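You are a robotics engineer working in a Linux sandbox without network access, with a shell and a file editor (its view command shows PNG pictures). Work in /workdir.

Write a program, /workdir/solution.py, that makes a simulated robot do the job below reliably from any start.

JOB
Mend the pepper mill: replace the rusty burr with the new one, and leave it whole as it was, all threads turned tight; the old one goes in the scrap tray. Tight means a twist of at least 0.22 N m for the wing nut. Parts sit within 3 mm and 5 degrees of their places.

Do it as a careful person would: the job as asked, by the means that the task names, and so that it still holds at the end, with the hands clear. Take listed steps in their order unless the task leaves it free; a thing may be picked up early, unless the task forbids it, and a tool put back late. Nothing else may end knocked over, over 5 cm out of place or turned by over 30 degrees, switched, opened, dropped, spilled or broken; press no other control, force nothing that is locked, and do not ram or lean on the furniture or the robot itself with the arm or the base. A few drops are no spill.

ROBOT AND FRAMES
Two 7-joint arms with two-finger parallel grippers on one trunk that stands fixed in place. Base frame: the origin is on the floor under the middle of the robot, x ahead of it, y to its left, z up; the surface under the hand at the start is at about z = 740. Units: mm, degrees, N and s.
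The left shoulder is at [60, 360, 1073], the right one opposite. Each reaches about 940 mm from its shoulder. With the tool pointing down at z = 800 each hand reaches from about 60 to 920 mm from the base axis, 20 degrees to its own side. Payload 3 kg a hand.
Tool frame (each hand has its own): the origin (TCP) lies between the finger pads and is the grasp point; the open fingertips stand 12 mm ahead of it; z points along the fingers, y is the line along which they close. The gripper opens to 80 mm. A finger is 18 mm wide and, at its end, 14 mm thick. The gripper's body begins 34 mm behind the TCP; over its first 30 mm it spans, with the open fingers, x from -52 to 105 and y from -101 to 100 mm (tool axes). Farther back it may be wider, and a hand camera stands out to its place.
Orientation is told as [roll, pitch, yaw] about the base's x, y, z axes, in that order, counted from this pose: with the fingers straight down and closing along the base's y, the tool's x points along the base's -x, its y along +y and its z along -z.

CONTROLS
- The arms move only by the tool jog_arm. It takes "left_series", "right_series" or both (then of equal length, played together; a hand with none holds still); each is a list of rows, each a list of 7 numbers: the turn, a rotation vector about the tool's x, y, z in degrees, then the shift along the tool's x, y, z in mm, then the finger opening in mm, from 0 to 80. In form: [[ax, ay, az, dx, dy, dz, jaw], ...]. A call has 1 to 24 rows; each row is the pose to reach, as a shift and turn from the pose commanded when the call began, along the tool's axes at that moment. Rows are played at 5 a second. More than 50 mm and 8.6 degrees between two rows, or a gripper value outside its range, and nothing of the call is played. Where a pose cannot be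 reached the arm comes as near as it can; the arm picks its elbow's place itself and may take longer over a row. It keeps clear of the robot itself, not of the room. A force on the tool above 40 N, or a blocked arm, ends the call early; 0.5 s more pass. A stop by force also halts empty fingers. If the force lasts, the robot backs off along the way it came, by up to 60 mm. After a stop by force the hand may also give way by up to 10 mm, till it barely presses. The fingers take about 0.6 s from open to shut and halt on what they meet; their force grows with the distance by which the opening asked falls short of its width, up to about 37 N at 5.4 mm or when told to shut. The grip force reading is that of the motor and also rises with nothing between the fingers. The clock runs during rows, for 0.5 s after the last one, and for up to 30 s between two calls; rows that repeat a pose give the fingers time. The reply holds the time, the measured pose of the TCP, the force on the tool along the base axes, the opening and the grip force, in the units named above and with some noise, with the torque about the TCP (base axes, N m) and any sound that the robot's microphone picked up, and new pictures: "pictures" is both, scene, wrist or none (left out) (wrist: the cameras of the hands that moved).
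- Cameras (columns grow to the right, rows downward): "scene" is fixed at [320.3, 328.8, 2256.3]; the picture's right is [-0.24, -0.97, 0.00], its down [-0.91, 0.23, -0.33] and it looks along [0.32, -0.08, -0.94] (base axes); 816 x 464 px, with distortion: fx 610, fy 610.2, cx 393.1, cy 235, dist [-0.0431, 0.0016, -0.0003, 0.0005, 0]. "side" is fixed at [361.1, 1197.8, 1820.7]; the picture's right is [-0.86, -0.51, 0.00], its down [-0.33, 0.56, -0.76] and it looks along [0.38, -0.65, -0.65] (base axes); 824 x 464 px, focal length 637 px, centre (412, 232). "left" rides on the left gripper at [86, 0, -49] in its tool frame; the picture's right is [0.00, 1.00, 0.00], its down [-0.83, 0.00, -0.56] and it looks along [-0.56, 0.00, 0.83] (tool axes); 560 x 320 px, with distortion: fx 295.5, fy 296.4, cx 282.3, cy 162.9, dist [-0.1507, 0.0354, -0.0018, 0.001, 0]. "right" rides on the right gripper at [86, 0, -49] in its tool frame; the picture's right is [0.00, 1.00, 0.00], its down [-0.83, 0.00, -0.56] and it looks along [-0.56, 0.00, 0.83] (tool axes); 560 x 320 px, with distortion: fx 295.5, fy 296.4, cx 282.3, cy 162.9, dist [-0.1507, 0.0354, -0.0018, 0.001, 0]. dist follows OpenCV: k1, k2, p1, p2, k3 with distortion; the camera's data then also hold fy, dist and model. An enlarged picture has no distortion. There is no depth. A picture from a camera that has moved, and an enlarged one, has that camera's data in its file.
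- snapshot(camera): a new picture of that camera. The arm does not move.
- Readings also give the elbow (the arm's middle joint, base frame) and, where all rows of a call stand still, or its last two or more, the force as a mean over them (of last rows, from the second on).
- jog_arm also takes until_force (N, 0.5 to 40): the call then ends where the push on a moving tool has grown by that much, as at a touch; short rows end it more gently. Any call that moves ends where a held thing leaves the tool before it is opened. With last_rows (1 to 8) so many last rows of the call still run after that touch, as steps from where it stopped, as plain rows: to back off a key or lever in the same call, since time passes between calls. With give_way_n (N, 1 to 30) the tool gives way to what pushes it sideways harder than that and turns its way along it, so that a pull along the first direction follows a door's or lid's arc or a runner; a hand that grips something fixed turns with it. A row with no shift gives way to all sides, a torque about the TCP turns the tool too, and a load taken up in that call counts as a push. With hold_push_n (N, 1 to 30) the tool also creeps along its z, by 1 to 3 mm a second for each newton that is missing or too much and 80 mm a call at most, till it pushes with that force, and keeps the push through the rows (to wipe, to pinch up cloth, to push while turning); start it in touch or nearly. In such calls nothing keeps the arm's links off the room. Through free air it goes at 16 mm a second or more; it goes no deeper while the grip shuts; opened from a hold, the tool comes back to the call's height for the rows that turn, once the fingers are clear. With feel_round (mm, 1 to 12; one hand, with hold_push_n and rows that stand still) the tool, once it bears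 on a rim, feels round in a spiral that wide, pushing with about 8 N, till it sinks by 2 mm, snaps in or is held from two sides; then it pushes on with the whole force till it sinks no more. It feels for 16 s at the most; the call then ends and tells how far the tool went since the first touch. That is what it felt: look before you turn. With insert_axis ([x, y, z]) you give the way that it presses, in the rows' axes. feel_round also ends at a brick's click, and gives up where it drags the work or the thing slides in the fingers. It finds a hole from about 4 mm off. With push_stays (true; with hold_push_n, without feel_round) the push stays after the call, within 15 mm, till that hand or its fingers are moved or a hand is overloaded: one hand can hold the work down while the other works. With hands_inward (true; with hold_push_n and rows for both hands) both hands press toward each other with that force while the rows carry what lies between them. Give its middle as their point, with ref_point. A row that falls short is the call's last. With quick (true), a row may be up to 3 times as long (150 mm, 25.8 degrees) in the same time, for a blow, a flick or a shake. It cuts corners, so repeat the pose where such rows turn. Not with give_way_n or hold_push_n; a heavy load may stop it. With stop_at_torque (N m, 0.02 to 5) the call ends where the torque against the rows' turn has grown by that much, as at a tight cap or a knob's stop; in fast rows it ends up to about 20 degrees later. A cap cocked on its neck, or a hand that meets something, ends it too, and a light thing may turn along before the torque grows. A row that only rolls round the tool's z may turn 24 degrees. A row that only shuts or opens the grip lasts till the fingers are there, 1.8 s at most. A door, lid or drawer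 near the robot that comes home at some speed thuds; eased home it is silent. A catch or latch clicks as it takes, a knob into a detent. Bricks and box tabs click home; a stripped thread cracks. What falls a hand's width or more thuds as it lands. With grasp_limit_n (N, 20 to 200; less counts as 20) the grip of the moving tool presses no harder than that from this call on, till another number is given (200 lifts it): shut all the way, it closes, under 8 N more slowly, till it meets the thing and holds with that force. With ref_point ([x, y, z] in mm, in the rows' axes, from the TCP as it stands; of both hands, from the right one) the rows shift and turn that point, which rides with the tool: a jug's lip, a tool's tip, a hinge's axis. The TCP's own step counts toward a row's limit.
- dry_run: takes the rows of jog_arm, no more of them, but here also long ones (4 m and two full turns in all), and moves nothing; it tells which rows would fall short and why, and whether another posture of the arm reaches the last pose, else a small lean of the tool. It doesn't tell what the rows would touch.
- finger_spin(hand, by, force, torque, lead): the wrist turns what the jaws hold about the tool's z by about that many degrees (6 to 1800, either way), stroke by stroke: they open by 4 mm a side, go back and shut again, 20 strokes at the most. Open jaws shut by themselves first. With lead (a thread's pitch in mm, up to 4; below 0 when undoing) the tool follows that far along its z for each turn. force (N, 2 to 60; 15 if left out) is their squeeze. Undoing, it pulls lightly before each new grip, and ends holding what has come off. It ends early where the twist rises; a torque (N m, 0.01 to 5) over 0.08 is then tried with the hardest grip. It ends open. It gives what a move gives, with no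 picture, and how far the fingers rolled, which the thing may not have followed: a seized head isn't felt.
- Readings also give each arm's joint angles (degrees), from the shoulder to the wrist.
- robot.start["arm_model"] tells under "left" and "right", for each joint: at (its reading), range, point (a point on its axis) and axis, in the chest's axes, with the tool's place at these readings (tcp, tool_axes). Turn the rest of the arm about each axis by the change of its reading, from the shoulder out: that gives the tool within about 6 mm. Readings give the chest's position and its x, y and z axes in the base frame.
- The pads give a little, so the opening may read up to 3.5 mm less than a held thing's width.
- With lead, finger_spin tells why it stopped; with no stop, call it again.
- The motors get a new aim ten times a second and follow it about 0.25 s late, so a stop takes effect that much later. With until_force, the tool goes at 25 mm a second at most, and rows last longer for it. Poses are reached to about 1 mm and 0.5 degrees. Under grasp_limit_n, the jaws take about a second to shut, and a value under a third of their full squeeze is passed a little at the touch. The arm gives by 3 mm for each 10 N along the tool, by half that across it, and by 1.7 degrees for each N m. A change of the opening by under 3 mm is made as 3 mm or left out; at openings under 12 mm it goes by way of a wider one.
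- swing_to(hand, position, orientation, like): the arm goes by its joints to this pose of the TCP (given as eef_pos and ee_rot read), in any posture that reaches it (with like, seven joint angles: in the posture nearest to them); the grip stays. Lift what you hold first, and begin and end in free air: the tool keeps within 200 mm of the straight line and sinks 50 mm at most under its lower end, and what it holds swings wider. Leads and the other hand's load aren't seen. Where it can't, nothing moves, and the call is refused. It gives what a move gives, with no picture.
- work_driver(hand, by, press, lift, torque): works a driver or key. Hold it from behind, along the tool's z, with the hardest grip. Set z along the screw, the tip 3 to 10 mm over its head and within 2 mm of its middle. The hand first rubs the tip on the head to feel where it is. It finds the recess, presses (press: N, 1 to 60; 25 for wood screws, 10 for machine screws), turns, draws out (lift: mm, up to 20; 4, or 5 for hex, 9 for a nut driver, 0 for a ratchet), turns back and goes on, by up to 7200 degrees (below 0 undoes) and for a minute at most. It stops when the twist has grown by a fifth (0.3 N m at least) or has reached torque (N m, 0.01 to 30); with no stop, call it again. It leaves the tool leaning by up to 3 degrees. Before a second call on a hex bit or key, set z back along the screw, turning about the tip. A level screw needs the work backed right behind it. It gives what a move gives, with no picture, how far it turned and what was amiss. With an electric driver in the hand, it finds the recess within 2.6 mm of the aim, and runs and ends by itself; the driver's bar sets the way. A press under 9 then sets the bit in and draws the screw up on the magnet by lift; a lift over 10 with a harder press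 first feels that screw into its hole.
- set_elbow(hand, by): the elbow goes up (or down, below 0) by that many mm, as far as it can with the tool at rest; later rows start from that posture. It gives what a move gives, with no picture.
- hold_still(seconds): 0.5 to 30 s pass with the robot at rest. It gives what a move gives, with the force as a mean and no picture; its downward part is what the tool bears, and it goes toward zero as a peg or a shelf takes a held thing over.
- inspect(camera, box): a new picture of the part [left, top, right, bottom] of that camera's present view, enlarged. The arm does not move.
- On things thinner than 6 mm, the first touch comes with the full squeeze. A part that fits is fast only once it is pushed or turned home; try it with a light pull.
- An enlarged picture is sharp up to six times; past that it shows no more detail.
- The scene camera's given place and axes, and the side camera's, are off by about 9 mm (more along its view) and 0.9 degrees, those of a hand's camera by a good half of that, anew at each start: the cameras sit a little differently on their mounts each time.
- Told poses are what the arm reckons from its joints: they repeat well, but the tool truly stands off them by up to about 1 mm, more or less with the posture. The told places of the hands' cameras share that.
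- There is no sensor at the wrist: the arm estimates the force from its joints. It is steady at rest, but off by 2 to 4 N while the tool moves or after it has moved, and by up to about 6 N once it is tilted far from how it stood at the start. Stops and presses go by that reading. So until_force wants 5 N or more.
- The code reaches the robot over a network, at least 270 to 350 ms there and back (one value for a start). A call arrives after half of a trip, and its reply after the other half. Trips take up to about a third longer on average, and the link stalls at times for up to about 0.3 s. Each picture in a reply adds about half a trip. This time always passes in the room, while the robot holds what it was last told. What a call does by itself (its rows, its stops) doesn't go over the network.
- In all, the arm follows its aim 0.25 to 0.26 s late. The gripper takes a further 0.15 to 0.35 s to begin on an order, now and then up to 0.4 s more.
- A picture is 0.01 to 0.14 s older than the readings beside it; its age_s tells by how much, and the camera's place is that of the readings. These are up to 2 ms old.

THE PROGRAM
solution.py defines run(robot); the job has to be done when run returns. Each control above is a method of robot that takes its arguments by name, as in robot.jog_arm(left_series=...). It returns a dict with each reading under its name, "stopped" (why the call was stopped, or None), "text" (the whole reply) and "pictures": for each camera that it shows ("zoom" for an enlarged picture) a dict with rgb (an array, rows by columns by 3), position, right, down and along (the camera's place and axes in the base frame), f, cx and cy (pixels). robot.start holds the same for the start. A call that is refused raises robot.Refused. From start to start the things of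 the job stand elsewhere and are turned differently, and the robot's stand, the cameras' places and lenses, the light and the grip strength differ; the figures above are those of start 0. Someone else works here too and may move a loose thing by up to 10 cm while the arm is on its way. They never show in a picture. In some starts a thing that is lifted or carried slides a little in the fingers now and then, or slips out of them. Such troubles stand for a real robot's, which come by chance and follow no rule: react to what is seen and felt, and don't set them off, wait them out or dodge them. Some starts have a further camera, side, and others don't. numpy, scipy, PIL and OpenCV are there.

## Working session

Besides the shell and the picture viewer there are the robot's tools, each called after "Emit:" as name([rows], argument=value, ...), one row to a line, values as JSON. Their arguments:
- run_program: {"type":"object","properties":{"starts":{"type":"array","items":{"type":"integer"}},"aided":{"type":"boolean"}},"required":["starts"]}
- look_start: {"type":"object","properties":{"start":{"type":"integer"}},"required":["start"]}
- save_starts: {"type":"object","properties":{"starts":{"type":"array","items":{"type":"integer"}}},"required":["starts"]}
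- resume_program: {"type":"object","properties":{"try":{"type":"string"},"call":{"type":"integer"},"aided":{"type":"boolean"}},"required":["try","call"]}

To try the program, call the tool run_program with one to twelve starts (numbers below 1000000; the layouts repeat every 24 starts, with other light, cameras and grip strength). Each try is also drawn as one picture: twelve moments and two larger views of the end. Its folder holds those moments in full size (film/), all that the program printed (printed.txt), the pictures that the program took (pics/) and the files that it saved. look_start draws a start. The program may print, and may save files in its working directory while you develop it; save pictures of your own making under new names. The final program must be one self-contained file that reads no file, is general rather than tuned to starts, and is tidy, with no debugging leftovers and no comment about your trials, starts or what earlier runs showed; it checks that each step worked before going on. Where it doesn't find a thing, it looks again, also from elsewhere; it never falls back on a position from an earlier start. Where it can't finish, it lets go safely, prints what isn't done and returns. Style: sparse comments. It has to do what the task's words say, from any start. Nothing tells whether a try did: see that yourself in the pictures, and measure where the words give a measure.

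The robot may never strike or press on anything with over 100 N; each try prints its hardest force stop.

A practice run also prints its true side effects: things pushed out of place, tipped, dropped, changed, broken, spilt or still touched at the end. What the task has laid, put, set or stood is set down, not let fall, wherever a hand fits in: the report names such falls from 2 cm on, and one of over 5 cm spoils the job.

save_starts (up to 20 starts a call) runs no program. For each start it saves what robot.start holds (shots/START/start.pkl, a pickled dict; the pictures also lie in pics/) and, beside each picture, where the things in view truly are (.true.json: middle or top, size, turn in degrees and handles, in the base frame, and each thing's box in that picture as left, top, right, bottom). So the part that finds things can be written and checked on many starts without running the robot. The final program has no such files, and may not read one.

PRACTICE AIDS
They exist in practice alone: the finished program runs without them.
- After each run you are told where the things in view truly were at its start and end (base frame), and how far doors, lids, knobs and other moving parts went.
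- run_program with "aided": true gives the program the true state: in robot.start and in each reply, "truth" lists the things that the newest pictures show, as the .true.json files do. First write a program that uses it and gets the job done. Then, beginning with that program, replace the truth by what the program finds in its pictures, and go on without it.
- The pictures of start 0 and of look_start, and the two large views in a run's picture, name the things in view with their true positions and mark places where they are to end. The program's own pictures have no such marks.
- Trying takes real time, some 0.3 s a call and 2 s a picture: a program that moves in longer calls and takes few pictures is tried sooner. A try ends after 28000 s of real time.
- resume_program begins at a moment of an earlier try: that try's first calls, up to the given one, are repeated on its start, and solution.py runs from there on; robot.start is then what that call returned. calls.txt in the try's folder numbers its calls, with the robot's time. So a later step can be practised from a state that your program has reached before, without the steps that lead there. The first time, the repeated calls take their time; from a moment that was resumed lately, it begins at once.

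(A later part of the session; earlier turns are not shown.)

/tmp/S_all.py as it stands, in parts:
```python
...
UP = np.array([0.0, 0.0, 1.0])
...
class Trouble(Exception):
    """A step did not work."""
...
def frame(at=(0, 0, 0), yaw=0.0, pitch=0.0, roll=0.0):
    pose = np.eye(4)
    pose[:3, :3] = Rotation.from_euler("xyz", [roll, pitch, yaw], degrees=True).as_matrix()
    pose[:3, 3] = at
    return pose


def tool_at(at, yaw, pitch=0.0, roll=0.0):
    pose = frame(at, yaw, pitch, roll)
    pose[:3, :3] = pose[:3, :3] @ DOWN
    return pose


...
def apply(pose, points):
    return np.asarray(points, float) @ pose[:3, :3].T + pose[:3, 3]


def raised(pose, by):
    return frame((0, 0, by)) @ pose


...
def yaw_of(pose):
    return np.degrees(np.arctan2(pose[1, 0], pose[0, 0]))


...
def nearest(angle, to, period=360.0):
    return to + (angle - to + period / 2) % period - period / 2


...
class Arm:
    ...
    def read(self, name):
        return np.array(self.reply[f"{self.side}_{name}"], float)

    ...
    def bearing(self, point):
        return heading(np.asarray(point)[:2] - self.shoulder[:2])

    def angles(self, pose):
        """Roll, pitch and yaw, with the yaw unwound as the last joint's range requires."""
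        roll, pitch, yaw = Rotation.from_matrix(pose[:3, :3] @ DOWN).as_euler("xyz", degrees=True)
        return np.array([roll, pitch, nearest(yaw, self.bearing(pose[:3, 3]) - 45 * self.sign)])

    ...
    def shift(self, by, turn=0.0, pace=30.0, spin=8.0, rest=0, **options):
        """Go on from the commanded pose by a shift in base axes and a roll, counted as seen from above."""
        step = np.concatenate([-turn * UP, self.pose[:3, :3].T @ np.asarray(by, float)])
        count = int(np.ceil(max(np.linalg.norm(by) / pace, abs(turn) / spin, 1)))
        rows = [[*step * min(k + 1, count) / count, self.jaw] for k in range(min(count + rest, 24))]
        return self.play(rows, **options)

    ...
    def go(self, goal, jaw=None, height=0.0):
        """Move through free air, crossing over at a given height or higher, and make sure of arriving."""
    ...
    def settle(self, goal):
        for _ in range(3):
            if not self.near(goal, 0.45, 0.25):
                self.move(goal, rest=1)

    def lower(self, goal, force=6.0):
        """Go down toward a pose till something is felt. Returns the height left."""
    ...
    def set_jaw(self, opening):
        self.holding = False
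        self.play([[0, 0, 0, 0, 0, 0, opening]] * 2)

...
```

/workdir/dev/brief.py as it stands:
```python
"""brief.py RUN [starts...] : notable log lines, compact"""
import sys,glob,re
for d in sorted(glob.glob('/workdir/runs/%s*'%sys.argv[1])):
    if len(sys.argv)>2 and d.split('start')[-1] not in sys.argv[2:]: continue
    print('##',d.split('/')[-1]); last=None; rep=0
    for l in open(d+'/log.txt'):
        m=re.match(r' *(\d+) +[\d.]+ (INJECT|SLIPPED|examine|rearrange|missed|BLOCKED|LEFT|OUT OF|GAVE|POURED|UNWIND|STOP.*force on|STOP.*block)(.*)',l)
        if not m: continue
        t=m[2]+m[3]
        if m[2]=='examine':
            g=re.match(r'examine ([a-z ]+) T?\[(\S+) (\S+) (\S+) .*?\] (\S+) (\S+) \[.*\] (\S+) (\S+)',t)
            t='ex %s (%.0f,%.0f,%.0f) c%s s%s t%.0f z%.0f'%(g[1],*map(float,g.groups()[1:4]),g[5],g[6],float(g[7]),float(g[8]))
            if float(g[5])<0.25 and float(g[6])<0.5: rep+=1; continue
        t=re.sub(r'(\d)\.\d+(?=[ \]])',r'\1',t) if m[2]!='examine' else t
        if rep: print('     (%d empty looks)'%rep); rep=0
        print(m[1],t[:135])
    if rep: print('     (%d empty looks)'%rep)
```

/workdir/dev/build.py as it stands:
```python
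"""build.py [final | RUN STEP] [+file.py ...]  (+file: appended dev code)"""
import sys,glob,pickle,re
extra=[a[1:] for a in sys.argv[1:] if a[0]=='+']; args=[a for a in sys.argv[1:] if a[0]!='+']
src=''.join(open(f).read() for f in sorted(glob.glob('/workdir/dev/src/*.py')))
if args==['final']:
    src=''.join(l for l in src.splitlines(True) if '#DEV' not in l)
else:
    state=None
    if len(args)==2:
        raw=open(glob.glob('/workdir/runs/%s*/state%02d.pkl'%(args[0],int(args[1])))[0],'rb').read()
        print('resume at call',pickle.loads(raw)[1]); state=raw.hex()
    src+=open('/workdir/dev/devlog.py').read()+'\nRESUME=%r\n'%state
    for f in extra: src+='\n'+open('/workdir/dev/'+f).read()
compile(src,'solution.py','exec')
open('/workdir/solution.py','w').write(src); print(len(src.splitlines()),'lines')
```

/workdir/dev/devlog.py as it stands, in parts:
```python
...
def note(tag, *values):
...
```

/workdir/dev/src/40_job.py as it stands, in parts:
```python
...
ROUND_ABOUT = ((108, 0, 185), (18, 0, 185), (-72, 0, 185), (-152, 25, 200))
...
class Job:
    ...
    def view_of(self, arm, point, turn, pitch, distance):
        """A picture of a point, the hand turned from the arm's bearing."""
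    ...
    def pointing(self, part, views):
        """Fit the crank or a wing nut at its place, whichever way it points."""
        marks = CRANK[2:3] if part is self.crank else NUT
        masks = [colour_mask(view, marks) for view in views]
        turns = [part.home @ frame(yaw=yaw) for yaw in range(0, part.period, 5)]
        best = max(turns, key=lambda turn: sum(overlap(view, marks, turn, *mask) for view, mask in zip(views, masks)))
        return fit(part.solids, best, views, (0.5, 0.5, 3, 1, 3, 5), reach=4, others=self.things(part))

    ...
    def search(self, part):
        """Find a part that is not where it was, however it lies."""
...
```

Emit:
run_program(starts=[62,48,49,50,51,52,53,54,55,56,57,58], aided=true)

```text
start 62: the program ran to its end; ended at 1092 s after 458 calls; force stops 0; side effects: none; picture: runs/043_start62/film.png
truly, at the start (base frame, mm): burr middle [654.0, -29.0, 813.0], turned -107.0 degrees; green hopper middle [800.0, 120.0, 840.0], turned -90.0 degrees; red bridge middle [800.0, 120.0, 883.0], turned -90.0 degrees; crank middle [833.0, 101.0, 927.0], turned -30.0 degrees; wing nut middle [800.0, 180.0, 892.0], turned -90.0 degrees; wing nut middle [800.0, 60.0, 892.0], turned -90.0 degrees; rusty burr middle [800.0, 120.0, 861.0], turned -90.0 degrees; scrap tray top [820.0, -195.0, 744.0], turned -90.0 degrees; spindle block middle [654.0, -29.0, 750.0], turned -107.0 degrees
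truly, at the end (base frame, mm): burr middle [800.0, 120.0, 861.0], turned -92.0 degrees; green hopper middle [800.0, 119.0, 840.0], turned -94.0 degrees; red bridge middle [801.0, 119.0, 883.0], turned -90.0 degrees; crank middle [833.0, 100.0, 927.0], turned -32.0 degrees; wing nut middle [800.0, 180.0, 893.0], turned 103.0 degrees; wing nut middle [800.0, 60.0, 892.0], turned -159.0 degrees; rusty burr middle [819.0, -195.0, 757.0], turned 92.0 degrees; scrap tray top [820.0, -195.0, 744.0], turned -90.0 degrees
The mill is mended.

start 48: the program ran to its end; ended at 1107 s after 457 calls; force stops 0; side effects: none; picture: runs/043_start48/film.png
truly, at the start (base frame, mm): burr middle [716.0, -80.0, 813.0], turned -107.0 degrees; green hopper middle [800.0, 120.0, 840.0], turned -90.0 degrees; red bridge middle [800.0, 120.0, 883.0], turned -90.0 degrees; crank middle [833.0, 101.0, 927.0], turned -30.0 degrees; wing nut middle [800.0, 180.0, 892.0], turned -90.0 degrees; wing nut middle [800.0, 60.0, 892.0], turned -90.0 degrees; rusty burr middle [800.0, 120.0, 861.0], turned -90.0 degrees; scrap tray top [820.0, -195.0, 744.0], turned -90.0 degrees; spindle block middle [716.0, -80.0, 750.0], turned -107.0 degrees
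truly, at the end (base frame, mm): burr middle [800.0, 120.0, 861.0], turned -91.0 degrees; green hopper middle [800.0, 119.0, 840.0], turned -94.0 degrees; red bridge middle [801.0, 119.0, 883.0], turned -90.0 degrees; crank middle [833.0, 100.0, 927.0], turned -31.0 degrees; wing nut middle [800.0, 180.0, 893.0], turned -159.0 degrees; wing nut middle [800.0, 60.0, 892.0], turned 152.0 degrees; rusty burr middle [820.0, -196.0, 757.0], turned 91.0 degrees; scrap tray top [820.0, -195.0, 744.0], turned -90.0 degrees
The mill is mended.

start 49: the program ran to its end; ended at 1256 s after 502 calls; force stops 0; side effects: none; picture: runs/043_start49/film.png
truly, at the start (base frame, mm): burr middle [701.0, -22.0, 813.0], turned -99.0 degrees; green hopper middle [800.0, 120.0, 840.0], turned -90.0 degrees; red bridge middle [800.0, 120.0, 883.0], turned -90.0 degrees; crank middle [833.0, 101.0, 927.0], turned -30.0 degrees; wing nut middle [800.0, 180.0, 892.0], turned -90.0 degrees; wing nut middle [800.0, 60.0, 892.0], turned -90.0 degrees; rusty burr middle [800.0, 120.0, 861.0], turned -90.0 degrees; scrap tray top [820.0, -195.0, 744.0], turned -90.0 degrees; scrap tray middle [820.0, -195.0, 754.0], turned -90.0 degrees; spindle block middle [701.0, -22.0, 750.0], turned -99.0 degrees
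truly, at the end (base frame, mm): burr middle [801.0, 120.0, 861.0], turned -89.0 degrees; green hopper middle [800.0, 120.0, 840.0], turned -97.0 degrees; red bridge middle [801.0, 120.0, 883.0], turned -90.0 degrees; crank middle [834.0, 101.0, 927.0], turned -30.0 degrees; wing nut middle [800.0, 180.0, 893.0], turned 61.0 degrees; wing nut middle [800.0, 60.0, 892.0], turned -102.0 degrees; rusty burr middle [823.0, -195.0, 757.0], turned 92.0 degrees; scrap tray top [820.0, -195.0, 744.0], turned -90.0 degrees
The mill is mended.

start 50: the program ran to its end; ended at 1152 s after 479 calls; force stops 0; side effects: none; picture: runs/043_start50/film.png
truly, at the start (base frame, mm): burr middle [637.0, -27.0, 813.0], turned -95.0 degrees; green hopper middle [800.0, 120.0, 840.0], turned -90.0 degrees; red bridge middle [800.0, 120.0, 883.0], turned -90.0 degrees; crank middle [833.0, 101.0, 927.0], turned -30.0 degrees; wing nut middle [800.0, 180.0, 892.0], turned -90.0 degrees; wing nut middle [800.0, 60.0, 892.0], turned -90.0 degrees; rusty burr middle [800.0, 120.0, 861.0], turned -90.0 degrees; scrap tray top [820.0, -195.0, 744.0], turned -90.0 degrees; scrap tray middle [820.0, -195.0, 754.0], turned -90.0 degrees; spindle block middle [637.0, -27.0, 750.0], turned -95.0 degrees
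truly, at the end (base frame, mm): burr middle [800.0, 120.0, 861.0], turned -88.0 degrees; green hopper middle [801.0, 120.0, 840.0], turned -94.0 degrees; red bridge middle [801.0, 120.0, 883.0], turned -90.0 degrees; crank middle [834.0, 102.0, 927.0], turned -28.0 degrees; wing nut middle [800.0, 180.0, 893.0], turned 61.0 degrees; wing nut middle [800.0, 60.0, 892.0], turned -126.0 degrees; rusty burr middle [820.0, -198.0, 757.0], turned 91.0 degrees; scrap tray top [820.0, -195.0, 744.0], turned -90.0 degrees
The mill is mended.

start 51: the program ran to its end; ended at 1196 s after 515 calls; force stops 0; side effects: none; picture: runs/043_start51/film.png
truly, at the start (base frame, mm): burr middle [681.0, -22.0, 813.0], turned -75.0 degrees; green hopper middle [800.0, 120.0, 840.0], turned -90.0 degrees; red bridge middle [800.0, 120.0, 883.0], turned -90.0 degrees; crank middle [833.0, 101.0, 927.0], turned -30.0 degrees; wing nut middle [800.0, 180.0, 892.0], turned -90.0 degrees; wing nut middle [800.0, 60.0, 892.0], turned -90.0 degrees; rusty burr middle [800.0, 120.0, 861.0], turned -90.0 degrees; scrap tray top [820.0, -195.0, 744.0], turned -90.0 degrees
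truly, at the end (base frame, mm): burr middle [800.0, 120.0, 861.0], turned -88.0 degrees; green hopper middle [801.0, 119.0, 840.0], turned -92.0 degrees; red bridge middle [801.0, 119.0, 883.0], turned -90.0 degrees; crank middle [834.0, 101.0, 927.0], turned -28.0 degrees; wing nut middle [800.0, 180.0, 893.0], turned -141.0 degrees; wing nut middle [800.0, 60.0, 892.0], turned 168.0 degrees; rusty burr middle [821.0, -186.0, 757.0], turned 90.0 degrees; scrap tray top [820.0, -195.0, 744.0], turned -90.0 degrees
The mill is mended.

start 52: the program ran to its end; ended at 1173 s after 494 calls; force stops 0; side effects: none; picture: runs/043_start52/film.png
truly, at the start (base frame, mm): burr middle [662.0, -29.0, 813.0], turned -118.0 degrees; green hopper middle [800.0, 120.0, 840.0], turned -90.0 degrees; red bridge middle [800.0, 120.0, 883.0], turned -90.0 degrees; crank middle [833.0, 101.0, 927.0], turned -30.0 degrees; wing nut middle [800.0, 180.0, 892.0], turned -90.0 degrees; wing nut middle [800.0, 60.0, 892.0], turned -90.0 degrees; rusty burr middle [800.0, 120.0, 861.0], turned -90.0 degrees; scrap tray top [820.0, -195.0, 744.0], turned -90.0 degrees; scrap tray middle [820.0, -195.0, 754.0], turned -90.0 degrees; spindle block middle [662.0, -29.0, 750.0], turned -118.0 degrees
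truly, at the end (base frame, mm): burr middle [800.0, 120.0, 861.0], turned -147.0 degrees; green hopper middle [801.0, 119.0, 840.0], turned -97.0 degrees; red bridge middle [801.0, 119.0, 883.0], turned -90.0 degrees; crank middle [835.0, 102.0, 927.0], turned -27.0 degrees; wing nut middle [800.0, 180.0, 893.0], turned 134.0 degrees; wing nut middle [800.0, 60.0, 892.0], turned 168.0 degrees; rusty burr middle [820.0, -194.0, 757.0], turned 91.0 degrees; scrap tray top [820.0, -195.0, 744.0], turned -90.0 degrees
The mill is mended.

start 53: the program ran to its end; ended at 1187 s after 484 calls; force stops 0; side effects: none; picture: runs/043_start53/film.png
truly, at the start (base frame, mm): burr middle [751.0, -54.0, 813.0], turned -115.0 degrees; green hopper middle [800.0, 120.0, 840.0], turned -90.0 degrees; red bridge middle [800.0, 120.0, 883.0], turned -90.0 degrees; crank middle [833.0, 101.0, 927.0], turned -30.0 degrees; wing nut middle [800.0, 180.0, 892.0], turned -90.0 degrees; wing nut middle [800.0, 60.0, 892.0], turned -90.0 degrees; rusty burr middle [800.0, 120.0, 861.0], turned -90.0 degrees; scrap tray top [820.0, -195.0, 744.0], turned -90.0 degrees
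truly, at the end (base frame, mm): burr middle [800.0, 120.0, 861.0], turned -149.0 degrees; green hopper middle [800.0, 120.0, 840.0], turned -97.0 degrees; red bridge middle [801.0, 120.0, 883.0], turned -90.0 degrees; crank middle [834.0, 102.0, 927.0], turned -29.0 degrees; wing nut middle [800.0, 180.0, 893.0], turned 85.0 degrees; wing nut middle [800.0, 60.0, 892.0], turned -124.0 degrees; rusty burr middle [820.0, -196.0, 757.0], turned 91.0 degrees; scrap tray top [820.0, -195.0, 744.0], turned -90.0 degrees
The mill is mended.

start 54: the program ran to its end; ended at 1147 s after 476 calls; force stops 0; side effects: none; picture: runs/043_start54/film.png
truly, at the start (base frame, mm): burr middle [671.0, -23.0, 813.0], turned -85.0 degrees; green hopper middle [800.0, 120.0, 840.0], turned -90.0 degrees; red bridge middle [800.0, 120.0, 883.0], turned -90.0 degrees; crank middle [833.0, 101.0, 927.0], turned -30.0 degrees; wing nut middle [800.0, 180.0, 892.0], turned -90.0 degrees; wing nut middle [800.0, 60.0, 892.0], turned -90.0 degrees; rusty burr middle [800.0, 120.0, 861.0], turned -90.0 degrees; scrap tray top [820.0, -195.0, 744.0], turned -90.0 degrees; spindle block middle [671.0, -23.0, 750.0], turned -85.0 degrees
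truly, at the end (base frame, mm): burr middle [801.0, 120.0, 861.0], turned -90.0 degrees; green hopper middle [800.0, 119.0, 840.0], turned -96.0 degrees; red bridge middle [801.0, 119.0, 883.0], turned -90.0 degrees; crank middle [834.0, 101.0, 927.0], turned -30.0 degrees; wing nut middle [800.0, 180.0, 893.0], turned -44.0 degrees; wing nut middle [800.0, 60.0, 892.0], turned -174.0 degrees; rusty burr middle [822.0, -199.0, 757.0], turned 92.0 degrees; scrap tray top [820.0, -195.0, 744.0], turned -90.0 degrees
The mill is mended.

start 55: the program ran to its end; ended at 1203 s after 506 calls; force stops 0; side effects: none; picture: runs/043_start55/film.png
truly, at the start (base frame, mm): burr middle [661.0, -57.0, 813.0], turned -67.0 degrees; green hopper middle [800.0, 120.0, 840.0], turned -90.0 degrees; red bridge middle [800.0, 120.0, 883.0], turned -90.0 degrees; crank middle [833.0, 101.0, 927.0], turned -30.0 degrees; wing nut middle [800.0, 180.0, 892.0], turned -90.0 degrees; wing nut middle [800.0, 60.0, 892.0], turned -90.0 degrees; rusty burr middle [800.0, 120.0, 861.0], turned -90.0 degrees; scrap tray top [820.0, -195.0, 744.0], turned -90.0 degrees; spindle block middle [661.0, -57.0, 750.0], turned -67.0 degrees; scrap tray middle [820.0, -195.0, 754.0], turned -90.0 degrees
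truly, at the end (base frame, mm): burr middle [801.0, 119.0, 861.0], turned -88.0 degrees; green hopper middle [800.0, 120.0, 840.0], turned -98.0 degrees; red bridge middle [801.0, 119.0, 883.0], turned -90.0 degrees; crank middle [834.0, 101.0, 927.0], turned -28.0 degrees; wing nut middle [800.0, 180.0, 893.0], turned 158.0 degrees; wing nut middle [800.0, 60.0, 892.0], turned -173.0 degrees; rusty burr middle [820.0, -194.0, 757.0], turned 91.0 degrees; scrap tray top [820.0, -195.0, 744.0], turned -90.0 degrees
The mill is mended.

start 56: the program ran to its end; ended at 1193 s after 507 calls; force stops 0; side effects: none; picture: runs/043_start56/film.png
truly, at the start (base frame, mm): burr middle [700.0, -9.0, 813.0], turned -122.0 degrees; green hopper middle [800.0, 120.0, 840.0], turned -90.0 degrees; red bridge middle [800.0, 120.0, 883.0], turned -90.0 degrees; crank middle [833.0, 101.0, 927.0], turned -30.0 degrees; wing nut middle [800.0, 180.0, 892.0], turned -90.0 degrees; wing nut middle [800.0, 60.0, 892.0], turned -90.0 degrees; rusty burr middle [800.0, 120.0, 861.0], turned -90.0 degrees; scrap tray top [820.0, -195.0, 744.0], turned -90.0 degrees
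truly, at the end (base frame, mm): burr middle [801.0, 119.0, 861.0], turned -147.0 degrees; green hopper middle [800.0, 120.0, 840.0], turned -95.0 degrees; red bridge middle [801.0, 119.0, 883.0], turned -90.0 degrees; crank middle [835.0, 102.0, 927.0], turned -27.0 degrees; wing nut middle [800.0, 180.0, 893.0], turned -163.0 degrees; wing nut middle [800.0, 60.0, 892.0], turned 160.0 degrees; rusty burr middle [820.0, -200.0, 757.0], turned 92.0 degrees; scrap tray top [820.0, -195.0, 744.0], turned -90.0 degrees
The mill is mended.

start 57: the program ran to its end; ended at 1116 s after 467 calls; force stops 0; side effects: none; picture: runs/043_start57/film.png
truly, at the start (base frame, mm): burr middle [664.0, 42.0, 813.0], turned -116.0 degrees; green hopper middle [800.0, 120.0, 840.0], turned -90.0 degrees; red bridge middle [800.0, 120.0, 883.0], turned -90.0 degrees; crank middle [833.0, 101.0, 927.0], turned -30.0 degrees; wing nut middle [800.0, 180.0, 892.0], turned -90.0 degrees; wing nut middle [800.0, 60.0, 892.0], turned -90.0 degrees; rusty burr middle [800.0, 120.0, 861.0], turned -90.0 degrees; scrap tray top [820.0, -195.0, 744.0], turned -90.0 degrees
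truly, at the end (base frame, mm): burr middle [800.0, 120.0, 861.0], turned -147.0 degrees; green hopper middle [801.0, 120.0, 840.0], turned -93.0 degrees; red bridge middle [801.0, 119.0, 883.0], turned -90.0 degrees; crank middle [834.0, 102.0, 927.0], turned -27.0 degrees; wing nut middle [800.0, 180.0, 893.0], turned 82.0 degrees; wing nut middle [800.0, 60.0, 892.0], turned -104.0 degrees; rusty burr middle [820.0, -199.0, 757.0], turned 92.0 degrees; scrap tray top [820.0, -196.0, 744.0], turned -90.0 degrees
The mill is mended.

start 58: the program ran to its end; ended at 1165 s after 475 calls; force stops 0; side effects: none; picture: runs/043_start58/film.png
truly, at the start (base frame, mm): burr middle [643.0, -37.0, 813.0], turned -74.0 degrees; green hopper middle [800.0, 120.0, 840.0], turned -90.0 degrees; red bridge middle [800.0, 120.0, 883.0], turned -90.0 degrees; crank middle [833.0, 101.0, 927.0], turned -30.0 degrees; wing nut middle [800.0, 180.0, 892.0], turned -90.0 degrees; wing nut middle [800.0, 60.0, 892.0], turned -90.0 degrees; rusty burr middle [800.0, 120.0, 861.0], turned -90.0 degrees; scrap tray top [820.0, -195.0, 744.0], turned -90.0 degrees; spindle block middle [643.0, -37.0, 750.0], turned -74.0 degrees
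truly, at the end (base frame, mm): burr middle [801.0, 119.0, 861.0], turned -89.0 degrees; green hopper middle [801.0, 119.0, 840.0], turned -94.0 degrees; red bridge middle [801.0, 119.0, 883.0], turned -90.0 degrees; crank middle [834.0, 100.0, 927.0], turned -29.0 degrees; wing nut middle [800.0, 180.0, 893.0], turned 105.0 degrees; wing nut middle [800.0, 60.0, 892.0], turned 172.0 degrees; rusty burr middle [818.0, -189.0, 756.0], turned 91.0 degrees; scrap tray top [820.0, -195.0, 744.0], turned -90.0 degrees
The mill is mended.
```

```bash
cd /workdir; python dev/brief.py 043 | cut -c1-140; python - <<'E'
import glob,re
for d in sorted(glob.glob('/workdir/runs/04[23]*')):
    L=open(d+'/log.txt').read().splitlines()
    t=[re.search(r'tight (\S+) (\S+)',l).groups() for l in L if ' tight ' in l]
    print(d[-7:],' '.join('%s/%s'%x for x in t))
E
grep -E "=====|twist|tight|do slowly|truth wing" runs/043_start51/log.txt | tail -42 | cut -c1-170
```

```text
## 043_start48
## 043_start49
430 SLIPPED crank [783 175 944 | -0 0 -23]
     (1 empty looks)
446 ex crank (788,290,754) c0.73 s0.90 t91 z742
446 rearrange crank T[787 290 752 | -89 0 1] left T[714 262 759 | 0 0 91] 25 T[-0 0 -0 | 0 60 0]
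474 ex crank (670,544,742) c0.75 s0.97 t0 z742
## 043_start50
261 SLIPPED bridge [630 249 842 | 0 0 -90]
270 ex bridge (629,249,741) c0.85 s0.99 t4 z740
## 043_start51
211 ex rusty burr (888,-182,767) c0.71 s0.89 t97 z744
## 043_start52
## 043_start53
256 missed bridge 0 T[629 250 765 | 0 -0 -90] T[629 249 766 | 0 0 -90]
267 ex bridge (545,293,742) c0.83 s0.98 t3 z741
## 043_start54
43 SLIPPED crank [667 551 932 | 0 0 27]
53 ex crank (586,500,741) c0.81 s0.97 t0 z741
## 043_start55
## 043_start56
## 043_start57
## 043_start58
## 043_start62
start60 0.77/0.05 0.73/0.12 1.11/0.09 1.30/0.15 1.07/0.12
start61 0.98/0.04 0.96/0.04 0.98/-0.05 0.99/0.02
start62 
start63 1.18/0.02 1.37/-0.13 1.23/0.02 1.20/-0.24
start64 1.32/0.00 1.02/-0.06 1.16/-0.19 0.99/-0.12
start65 0.65/-0.03 0.99/0.01 1.18/0.08 1.10/0.00
start66 0.97/0.02 1.17/0.05 1.01/-0.03 1.02/-0.07
start67 1.07/-0.23 1.01/-0.09 1.18/-0.17 1.19/-0.16
start68 1.12/0.19 0.59/0.12 1.21/0.07 1.44/0.16 1.39/0.14
start69 0.88/-0.12 0.70/0.06 0.98/0.04 1.21/-0.09 1.02/0.05
start70 0.98/0.01 0.99/0.07 1.05/0.13 1.17/0.25
start71 0.09/-0.35 0.75/-0.13 0.24/-0.28 0.50/-0.40 1.05/-0.21 0.61/-0.36
start48 0.56/0.02 1.24/0.08 0.80/0.00 0.99/0.13 1.00/0.17
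start49 1.26/-0.08 0.97/-0.16 1.18/-0.09 1.08/-0.13
start50 1.24/-0.18 0.59/-0.01 0.97/-0.05 1.00/-0.12 1.09/-0.16
start51 0.67/-0.27 0.30/-0.28 0.60/-0.11 0.98/-0.08 0.53/-0.17
start52 0.67/0.19 0.99/-0.03 1.13/0.02 0.98/-0.03 0.99/-0.01
start53 1.34/0.09 1.30/0.17 1.18/0.09 0.99/0.17
start54 0.77/0.03 0.59/-0.02 1.01/-0.09 1.08/-0.03 1.03/-0.08
start55 0.35/0.01 0.80/-0.05 0.64/0.05 0.96/-0.01 1.10/0.08 1.04/0.13
start56 0.12/-0.06 0.75/0.08 0.44/-0.04 0.68/-0.09 1.09/-0.17 0.89/0.15
start57 1.26/-0.03 1.31/0.07 1.13/-0.03 1.06/-0.05
start58 0.96/-0.20 1.04/-0.05 1.09/-0.17 1.00/-0.14
start62 1.41/0.04 1.05/0.10 1.05/0.02 1.01/0.09
 379  914.1       truth wing nut (801.0, 179.0, 914.0) 86.00 0 (903.0, 924.0)
 413 1009.7 do slowly [799.9 180.2 897.7] [  0.    0.3 -93.3] 16.10 [-0.2  0.1  0.4] None
 416 1016.6 do slowly [800.  179.8 897.1] [ 0.3 -0.2 76.5] 15.90 [-0.   0.3  0.1] stopped in row 4 (left hand): the torque grew by the amount asked; the commanded pose is
 417 1018.1 twist 0.44 15.90 [ 0.3 -0.2 74. ]
 418 1019.5 twist 0.38 15.90 [ 0.3 -0.2 70.9]
 419 1020.9 twist 0.34 15.90 [ 0.3 -0.2 68.1]
 420 1022.4 twist 0.19 15.90 [ 0.2 -0.2 65.1]
 421 1023.8 twist 0.25 16.10 [ 0.2 -0.2 62.1]
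 422 1025.2 twist 0.34 16.10 [ 0.2 -0.2 59.3]
 423 1026.8 twist 0.34 16.10 [ 0.3 -0.2 56.3]
 424 1028.2 twist 0.30 16.10 [ 0.3 -0.2 53.1]
 425 1029.8 tight 0.30 -0.28
 427 1033.2 do slowly [800.  179.8 897.1] [ 0.3 -0.2 45.6] 15.90 [-0.   0.3  0.2] stopped in row 3 (left hand): the torque grew by the amount asked; the commanded pose is
 428 1034.6 twist 0.37 15.90 [ 0.3 -0.2 43.3]
 429 1036.1 twist 0.35 16.10 [ 0.3 -0.2 40.1]
 430 1037.5 twist 0.34 16.10 [ 0.3 -0.3 37.2]
 431 1039.0 twist 0.28 16.10 [ 0.3 -0.3 34.1]
 432 1040.4 twist 0.35 16.10 [ 0.4 -0.2 31.2]
 433 1041.8 twist 0.28 16.10 [ 0.3 -0.2 28.3]
 434 1043.3 twist 0.56 16.10 [ 0.4 -0.1 25.3]
 435 1044.7 twist 0.60 16.10 [ 0.3 -0.1 22.3]
 436 1046.4 tight 0.60 -0.11
 441 1056.5       truth wing nut (800.0, 180.0, 893.0) -123.00 0 (882.0, 904.0)
 441 1056.5       truth wing nut (800.0, 60.0, 892.0) 169.00 1 (881.0, 902.0)
 443 1061.1 ===== 13 tighten both wing nuts fully
 449 1074.6 do slowly [800.2  59.5 899.7] [ -0.1  -0.1 -42. ] 14.70 [-0.1  0.4  0. ] stopped in row 9 (left hand): the torque grew by the amount asked; the commanded pose
 450 1076.1 twist 0.49 15.20 [  0.    0.  -44.2]
 451 1077.5 twist 0.98 16.10 [  0.1   0.1 -46.5]
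 452 1079.6 tight 0.98 -0.08
 460 1097.6 do slowly [799.9 179.7 899.8] [ 0.1 -0.1 26.6] 15.00 [-0.   0.3 -0.1] stopped in row 9 (left hand): the torque grew by the amount asked; the commanded pose is
 461 1099.0 twist 0.34 15.20 [ 0.1 -0.1 24.6]
 462 1100.4 twist 0.71 15.40 [ 0.1 -0.1 21.8]
 463 1101.8 twist 0.69 15.40 [ 0.1 -0.1 18.9]
 464 1103.3 twist 0.67 15.60 [ 0.1 -0.1 15.6]
 465 1104.7 twist 0.58 15.60 [ 0.2 -0.1 12.9]
 466 1106.2 twist 0.61 15.90 [ 0.2 -0.2  9.8]
 467 1107.6 twist 0.58 15.90 [ 0.3 -0.2  7. ]
 468 1109.0 twist 0.53 15.90 [ 0.4 -0.3  3.9]
 469 1110.7 tight 0.53 -0.17
 470 1112.1 ===== 14 put on the crank
 474 1121.8       truth wing nut (800.0, 180.0, 893.0) -141.00 0 (882.0, 904.0)
 474 1121.8       truth wing nut (800.0, 60.0, 892.0) 168.00 1 (881.0, 902.0)
```

```bash
cd /workdir && cat > dev/undo.py <<'E'
# DEV: after retightening, measure the twist that undoes each nut
_retighten = Job.retighten


def retighten(self):
    _retighten(self)
    arm = self.left
    for nut in self.nuts[::-1]:
        views = [self.view_of(arm, apply(self.mill, 145 * UP), *stand) for stand in ROUND_ABOUT[2:0:-1]]
        pose, _ = self.pointing(nut, views)
        place = nut.home[:3, 3]
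        tool = tool_at(place + 16 * UP, nearest(yaw_of(pose), arm.bearing(place) - 20, 180))
        arm.go(raised(tool, 30), nut.opening, height=place[2] + 68)
        arm.lower(tool, force=9)
        arm.settle(tool)
        arm.shift((0, 0, 0), 2, rest=2)
        note("UNDO free", arm.read("wrist_torque")[2])
        arm.set_jaw(0)
        for k in range(22):
            arm.shift((0, 0, 0), 3, rest=2, **({"pictures": "wrist"} if k % 3 == 2 else {}))
            note("UNDO", arm.angles(arm.pose)[2], arm.read("wrist_torque")[2], arm.gap)
        arm.set_jaw(nut.opening)
        note("UNDO free", arm.read("wrist_torque")[2])
        arm.shift(30 * UP, pace=10)
        self.tighten_again = None
    raise Trouble("experiment over")


Job.retighten = retighten
E
python dev/build.py +undo.py
```

```text
1796 lines
```

Emit:
run_program(starts=[51,71,56,57], aided=true)

```text
start 51: the program ran to its end; ended at 1202 s after 517 calls; force stops 0; side effects: none; picture: runs/044_start51/film.png
truly, at the start (base frame, mm): burr middle [681.0, -22.0, 813.0], turned -75.0 degrees; green hopper middle [800.0, 120.0, 840.0], turned -90.0 degrees; red bridge middle [800.0, 120.0, 883.0], turned -90.0 degrees; crank middle [833.0, 101.0, 927.0], turned -30.0 degrees; wing nut middle [800.0, 180.0, 892.0], turned -90.0 degrees; wing nut middle [800.0, 60.0, 892.0], turned -90.0 degrees; rusty burr middle [800.0, 120.0, 861.0], turned -90.0 degrees; scrap tray top [820.0, -195.0, 744.0], turned -90.0 degrees
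truly, at the end (base frame, mm): burr middle [800.0, 119.0, 861.0], turned -65.0 degrees; green hopper middle [800.0, 119.0, 840.0], turned -93.0 degrees; red bridge middle [800.0, 119.0, 883.0], turned -90.0 degrees; crank middle [700.0, 569.0, 757.0], turned 28.0 degrees; wing nut middle [800.0, 180.0, 893.0], turned 121.0 degrees; wing nut middle [800.0, 60.0, 892.0], turned -79.0 degrees; rusty burr middle [819.0, -194.0, 757.0], turned 91.0 degrees; scrap tray top [820.0, -195.0, 744.0], turned -90.0 degrees
Stopped: experiment over. Not done: tighten both wing nuts fully; put on the crank.

start 71: the program ran to its end; ended at 1189 s after 496 calls; force stops 0; side effects: none; picture: runs/044_start71/film.png
truly, at the start (base frame, mm): burr middle [732.0, -52.0, 813.0], turned -80.0 degrees; green hopper middle [800.0, 120.0, 840.0], turned -90.0 degrees; red bridge middle [800.0, 120.0, 883.0], turned -90.0 degrees; crank middle [833.0, 101.0, 927.0], turned -30.0 degrees; wing nut middle [800.0, 180.0, 892.0], turned -90.0 degrees; wing nut middle [800.0, 60.0, 892.0], turned -90.0 degrees; rusty burr middle [800.0, 120.0, 861.0], turned -90.0 degrees; scrap tray top [820.0, -195.0, 744.0], turned -90.0 degrees
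truly, at the end (base frame, mm): burr middle [800.0, 119.0, 861.0], turned -69.0 degrees; green hopper middle [800.0, 120.0, 840.0], turned -94.0 degrees; red bridge middle [800.0, 119.0, 883.0], turned -90.0 degrees; crank middle [701.0, 569.0, 757.0], turned 27.0 degrees; wing nut middle [800.0, 180.0, 893.0], turned 109.0 degrees; wing nut middle [800.0, 60.0, 892.0], turned -104.0 degrees; rusty burr middle [818.0, -195.0, 757.0], turned 91.0 degrees; scrap tray top [820.0, -195.0, 744.0], turned -90.0 degrees
Stopped: experiment over. Not done: tighten both wing nuts fully; put on the crank.

start 56: the program ran to its end; ended at 1282 s after 543 calls; force stops 0; side effects: none; picture: runs/044_start56/film.png
truly, at the start (base frame, mm): burr middle [700.0, -9.0, 813.0], turned -122.0 degrees; green hopper middle [800.0, 120.0, 840.0], turned -90.0 degrees; red bridge middle [800.0, 120.0, 883.0], turned -90.0 degrees; crank middle [833.0, 101.0, 927.0], turned -30.0 degrees; wing nut middle [800.0, 180.0, 892.0], turned -90.0 degrees; wing nut middle [800.0, 60.0, 892.0], turned -90.0 degrees; rusty burr middle [800.0, 120.0, 861.0], turned -90.0 degrees; scrap tray top [820.0, -195.0, 744.0], turned -90.0 degrees
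truly, at the end (base frame, mm): burr middle [800.0, 120.0, 861.0], turned -111.0 degrees; green hopper middle [800.0, 120.0, 840.0], turned -97.0 degrees; red bridge middle [800.0, 119.0, 883.0], turned -90.0 degrees; crank middle [701.0, 569.0, 757.0], turned 28.0 degrees; wing nut middle [800.0, 180.0, 893.0], turned -172.0 degrees; wing nut middle [800.0, 60.0, 892.0], turned 178.0 degrees; rusty burr middle [821.0, -195.0, 757.0], turned 91.0 degrees; scrap tray top [820.0, -195.0, 744.0], turned -90.0 degrees
Stopped: experiment over. Not done: tighten both wing nuts fully; put on the crank.

start 57: the program ran to its end; ended at 1206 s after 507 calls; force stops 0; side effects: none; picture: runs/044_start57/film.png
truly, at the start (base frame, mm): burr middle [664.0, 42.0, 813.0], turned -116.0 degrees; green hopper middle [800.0, 120.0, 840.0], turned -90.0 degrees; red bridge middle [800.0, 120.0, 883.0], turned -90.0 degrees; crank middle [833.0, 101.0, 927.0], turned -30.0 degrees; wing nut middle [800.0, 180.0, 892.0], turned -90.0 degrees; wing nut middle [800.0, 60.0, 892.0], turned -90.0 degrees; rusty burr middle [800.0, 120.0, 861.0], turned -90.0 degrees; scrap tray top [820.0, -195.0, 744.0], turned -90.0 degrees
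truly, at the end (base frame, mm): burr middle [800.0, 120.0, 861.0], turned -110.0 degrees; green hopper middle [800.0, 120.0, 840.0], turned -85.0 degrees; red bridge middle [800.0, 119.0, 883.0], turned -89.0 degrees; crank middle [700.0, 570.0, 757.0], turned 29.0 degrees; wing nut middle [800.0, 180.0, 893.0], turned 122.0 degrees; wing nut middle [800.0, 60.0, 892.0], turned -105.0 degrees; rusty burr middle [820.0, -195.0, 757.0], turned 91.0 degrees; scrap tray top [820.0, -195.0, 744.0], turned -90.0 degrees
Stopped: experiment over. Not done: tighten both wing nuts fully; put on the crank.
```

```bash
cd /workdir && python - <<'E'
import glob,re
for d in sorted(glob.glob('/workdir/runs/044*')):
    L=open(d+'/log.txt').read().splitlines(); print('##',d[-7:])
    i=[k for k,l in enumerate(L) if '===== 13' in l][0]; out=''
    for l in L[i-3:]:
        if 'UNDO free' in l: out+=' [free %s]\n'%l.split()[-1]
        elif 'UNDO' in l: out+=' '+l.split()[4]
        elif 'truth wing' in l:
            m=re.search(r'\(\S+ (\S+), \S+\) (\S+)',l); out+=' <y%.0f:%.0f>'%(float(m[1]),float(m[2]))
        elif ' tight ' in l: out+=' tight '+'/'.join(l.split()[-2:])
    print(out)
E
```

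```text
## start51
 <y180:112> <y60:-104> tight 1.05/-0.02 tight 0.23/-0.29 tight 1.06/-0.13 <y180:84> [free -0.16]
 -0.28 -0.20 -0.20 -0.14 -0.30 -0.30 -0.47 -0.54 -0.44 -0.68 -1.14 <y60:-103> -1.48 -1.45 -1.54 <y60:-100> -1.54 -1.58 -1.51 <y60:-91> -1.38 -1.33 -1.53 <y180:84> <y60:-83> -1.36 -1.53 [free -0.30]
 <y60:-79> [free -0.13]
 -0.19 -0.16 -0.10 -0.09 -0.16 -0.05 -0.27 -0.24 <y180:85> -0.33 -0.57 -0.66 <y180:90> -0.55 -0.66 -0.53 <y180:100> <y60:-79> -0.64 -0.56 -0.69 <y180:108> -0.63 -0.65 -0.61 <y180:117> -0.47 -0.60 [free -0.32]
 <y180:121> <y60:-79>
## start56
 <y180:166> <y60:163> tight 1.11/0.01 tight 0.98/0.05 <y180:152> [free 0.10]
 0.02 0.01 0.07 -0.04 0.03 0.03 -0.11 -0.18 -0.09 -0.34 -0.60 -0.63 -1.18 -1.20 <y60:165> -1.31 -1.58 -1.69 <y60:167> -1.57 -1.55 -1.73 <y60:175> -1.57 -1.55 [free -0.03]
 <y180:152> <y60:178> [free -0.08]
 -0.22 -0.11 0.05 0.13 0.11 -0.04 -0.16 -0.25 <y180:153> -0.25 -0.30 -0.27 <y180:158> -0.31 -0.16 -0.22 <y180:167> <y60:178> -0.10 -0.29 -0.27 <y180:175> -0.37 -0.38 -0.52 <y180:-176> -0.32 -0.41 [free 0.00]
 <y180:-172> <y60:178>
## start57
 <y180:86> <y60:-127> tight 0.97/-0.09 tight 1.01/-0.11 [free -0.04]
 -0.01 -0.05 -0.04 -0.07 -0.03 -0.04 -0.04 -0.29 -0.33 -0.46 -0.69 <y60:-126> -1.03 -1.06 -1.26 <y60:-125> -1.34 -1.40 -1.25 <y180:86> <y60:-118> -1.26 -1.24 -1.18 <y60:-109> -1.23 -1.33 [free -0.14]
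 <y60:-106> <y180:86> [free -0.05]
 -0.06 0.11 0.09 0.12 0.17 0.17 -0.04 -0.07 -0.15 -0.23 -0.33 <y180:92> -0.33 -0.38 -0.39 <y180:100> <y60:-106> -0.40 -0.34 -0.25 <y180:109> <y60:-105> -0.32 -0.42 -0.30 <y180:118> -0.40 -0.39 [free -0.06]
 <y180:122>
## start71
 <y180:74> <y60:-127> tight 1.09/-0.18 tight 0.97/-0.35 [free -0.11]
 -0.13 -0.23 -0.22 -0.19 -0.27 -0.30 -0.50 -0.45 -0.64 -0.67 -1.07 <y60:-126> -1.04 -1.46 -1.61 <y60:-124> -1.49 -1.56 -1.70 <y180:74> <y60:-117> -1.48 -1.56 -1.45 <y60:-108> -1.51 -1.47 [free -0.25]
 <y60:-105> <y180:74> [free -0.23]
 -0.13 -0.21 -0.44 -0.42 -0.35 -0.28 -0.29 -0.41 -0.68 -0.51 -0.53 <y180:79> -0.61 -0.43 -0.48 <y180:88> <y60:-104> -0.56 -0.46 -0.46 <y180:96> -0.51 -0.53 -0.78 <y180:105> -0.57 -0.54 [free -0.22]
 <y180:109> <y60:-104>
```

```bash
cd /workdir && cat > dev/undo.py <<'E'
# DEV: measure the twist that undoes each nut, at the start and after retightening
_retighten, _take_off = Job.retighten, Job.take_off


def undo_test(self, nuts, steps=22):
    arm = self.left
    note("UNDO begin")
    for nut in nuts:
        views = [self.view_of(arm, apply(self.mill, 145 * UP), *stand) for stand in ROUND_ABOUT[2:0:-1]]
        pose, _ = self.pointing(nut, views)
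        place = nut.home[:3, 3]
        tool = tool_at(place + 16 * UP, nearest(yaw_of(pose) + 20, arm.bearing(place) - 20, 180))
        arm.go(raised(tool, 30), nut.opening, height=place[2] + 68)
        arm.lower(tool, force=9)
        arm.settle(tool)
        arm.shift((0, 0, 0), 2, rest=2)
        note("UNDO free", arm.read("wrist_torque")[2])
        arm.set_jaw(0)
        for k in range(steps):
            arm.shift((0, 0, 0), 3, rest=2, **({"pictures": "wrist"} if k % 3 == 2 else {}))
            note("UNDO", arm.angles(arm.pose)[2], arm.read("wrist_torque")[2], arm.gap)
        arm.set_jaw(nut.opening)
        note("UNDO free", arm.read("wrist_torque")[2])
        arm.shift(30 * UP, pace=10)
    for nut in nuts:
        views = [self.view_of(arm, apply(self.mill, 145 * UP), *stand) for stand in ROUND_ABOUT[2:0:-1]]
        nut.pose = frame(nut.home[:3, 3], yaw_of(self.pointing(nut, views)[0]))
    note("UNDO end")


def take_off(self, part):
    _take_off(self, part)
    if part is self.crank:
        undo_test(self, self.nuts if self.block[1, 3] > -30 else self.nuts[::-1], 26)


def retighten(self):
    _retighten(self)
    undo_test(self, self.nuts, 30)
    raise Trouble("experiment over")


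Job.retighten, Job.take_off = retighten, take_off
E
python dev/build.py +undo.py; cat > dev/undostat.py <<'E'
import glob,re,sys
for d in sorted(glob.glob('/workdir/runs/%s*'%sys.argv[1])):
    L=open(d+'/log.txt').read().splitlines(); print('##',d[-7:]); out=''; on=False
    for l in L:
        if 'UNDO begin' in l: on=True; out+='\nBEGIN'
        elif 'UNDO end' in l: on=False; out+='\n'
        elif 'UNDO free' in l: out+=' [free %s]\n'%l.split()[-1]
        elif 'UNDO' in l: out+=' '+l.split()[4]
        elif 'truth wing' in l and on:
            m=re.search(r'\(\S+ (\S+), \S+\) (\S+)',l); out+=' <y%.0f:%.0f>'%(float(m[1]),float(m[2]))
        elif ' tight ' in l: out+=' tight '+'/'.join(l.split()[-2:])
    print(out)
E
```

```text
1810 lines
```

Emit:
run_program(starts=[51,71,56], aided=true)

```text
start 51: the program ran to its end; ended at 1439 s after 642 calls; force stops 0; side effects: none; picture: runs/045_start51/film.png
truly, at the start (base frame, mm): burr middle [681.0, -22.0, 813.0], turned -75.0 degrees; green hopper middle [800.0, 120.0, 840.0], turned -90.0 degrees; red bridge middle [800.0, 120.0, 883.0], turned -90.0 degrees; crank middle [833.0, 101.0, 927.0], turned -30.0 degrees; wing nut middle [800.0, 180.0, 892.0], turned -90.0 degrees; wing nut middle [800.0, 60.0, 892.0], turned -90.0 degrees; rusty burr middle [800.0, 120.0, 861.0], turned -90.0 degrees; scrap tray top [820.0, -195.0, 744.0], turned -90.0 degrees
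truly, at the end (base frame, mm): burr middle [800.0, 119.0, 861.0], turned -65.0 degrees; green hopper middle [800.0, 119.0, 840.0], turned -96.0 degrees; red bridge middle [799.0, 119.0, 883.0], turned -90.0 degrees; crank middle [701.0, 570.0, 757.0], turned 28.0 degrees; wing nut middle [800.0, 180.0, 893.0], turned 171.0 degrees; wing nut middle [800.0, 60.0, 892.0], turned -117.0 degrees; rusty burr middle [819.0, -187.0, 757.0], turned 90.0 degrees; scrap tray top [820.0, -195.0, 744.0], turned -90.0 degrees
Stopped: experiment over. Not done: tighten both wing nuts fully; put on the crank.

start 71: the program ran to its end; ended at 1407 s after 659 calls; force stops 0; side effects: none; picture: runs/045_start71/film.png
truly, at the start (base frame, mm): burr middle [732.0, -52.0, 813.0], turned -80.0 degrees; green hopper middle [800.0, 120.0, 840.0], turned -90.0 degrees; red bridge middle [800.0, 120.0, 883.0], turned -90.0 degrees; crank middle [833.0, 101.0, 927.0], turned -30.0 degrees; wing nut middle [800.0, 180.0, 892.0], turned -90.0 degrees; wing nut middle [800.0, 60.0, 892.0], turned -90.0 degrees; rusty burr middle [800.0, 120.0, 861.0], turned -90.0 degrees; scrap tray top [820.0, -195.0, 744.0], turned -90.0 degrees
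truly, at the end (base frame, mm): burr middle [800.0, 120.0, 861.0], turned -70.0 degrees; green hopper middle [800.0, 119.0, 840.0], turned -95.0 degrees; red bridge middle [799.0, 119.0, 883.0], turned -90.0 degrees; crank middle [700.0, 570.0, 757.0], turned 28.0 degrees; wing nut middle [800.0, 180.0, 893.0], turned -136.0 degrees; wing nut middle [800.0, 60.0, 892.0], turned 60.0 degrees; rusty burr middle [818.0, -196.0, 757.0], turned 91.0 degrees; scrap tray top [820.0, -195.0, 744.0], turned -90.0 degrees
Stopped: experiment over. Not done: tighten both wing nuts fully; put on the crank.

start 56: the program ran to its end; ended at 1442 s after 653 calls; force stops 0; side effects: none; picture: runs/045_start56/film.png
truly, at the start (base frame, mm): burr middle [700.0, -9.0, 813.0], turned -122.0 degrees; green hopper middle [800.0, 120.0, 840.0], turned -90.0 degrees; red bridge middle [800.0, 120.0, 883.0], turned -90.0 degrees; crank middle [833.0, 101.0, 927.0], turned -30.0 degrees; wing nut middle [800.0, 180.0, 892.0], turned -90.0 degrees; wing nut middle [800.0, 60.0, 892.0], turned -90.0 degrees; rusty burr middle [800.0, 120.0, 861.0], turned -90.0 degrees; scrap tray top [820.0, -195.0, 744.0], turned -90.0 degrees
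truly, at the end (base frame, mm): burr middle [800.0, 120.0, 861.0], turned -110.0 degrees; green hopper middle [800.0, 119.0, 840.0], turned -93.0 degrees; red bridge middle [799.0, 119.0, 883.0], turned -90.0 degrees; crank middle [701.0, 570.0, 757.0], turned 28.0 degrees; wing nut middle [800.0, 180.0, 893.0], turned -126.0 degrees; wing nut middle [800.0, 60.0, 892.0], turned -98.0 degrees; rusty burr middle [821.0, -193.0, 757.0], turned 91.0 degrees; scrap tray top [820.0, -195.0, 744.0], turned -90.0 degrees
Stopped: experiment over. Not done: tighten both wing nuts fully; put on the crank.
```

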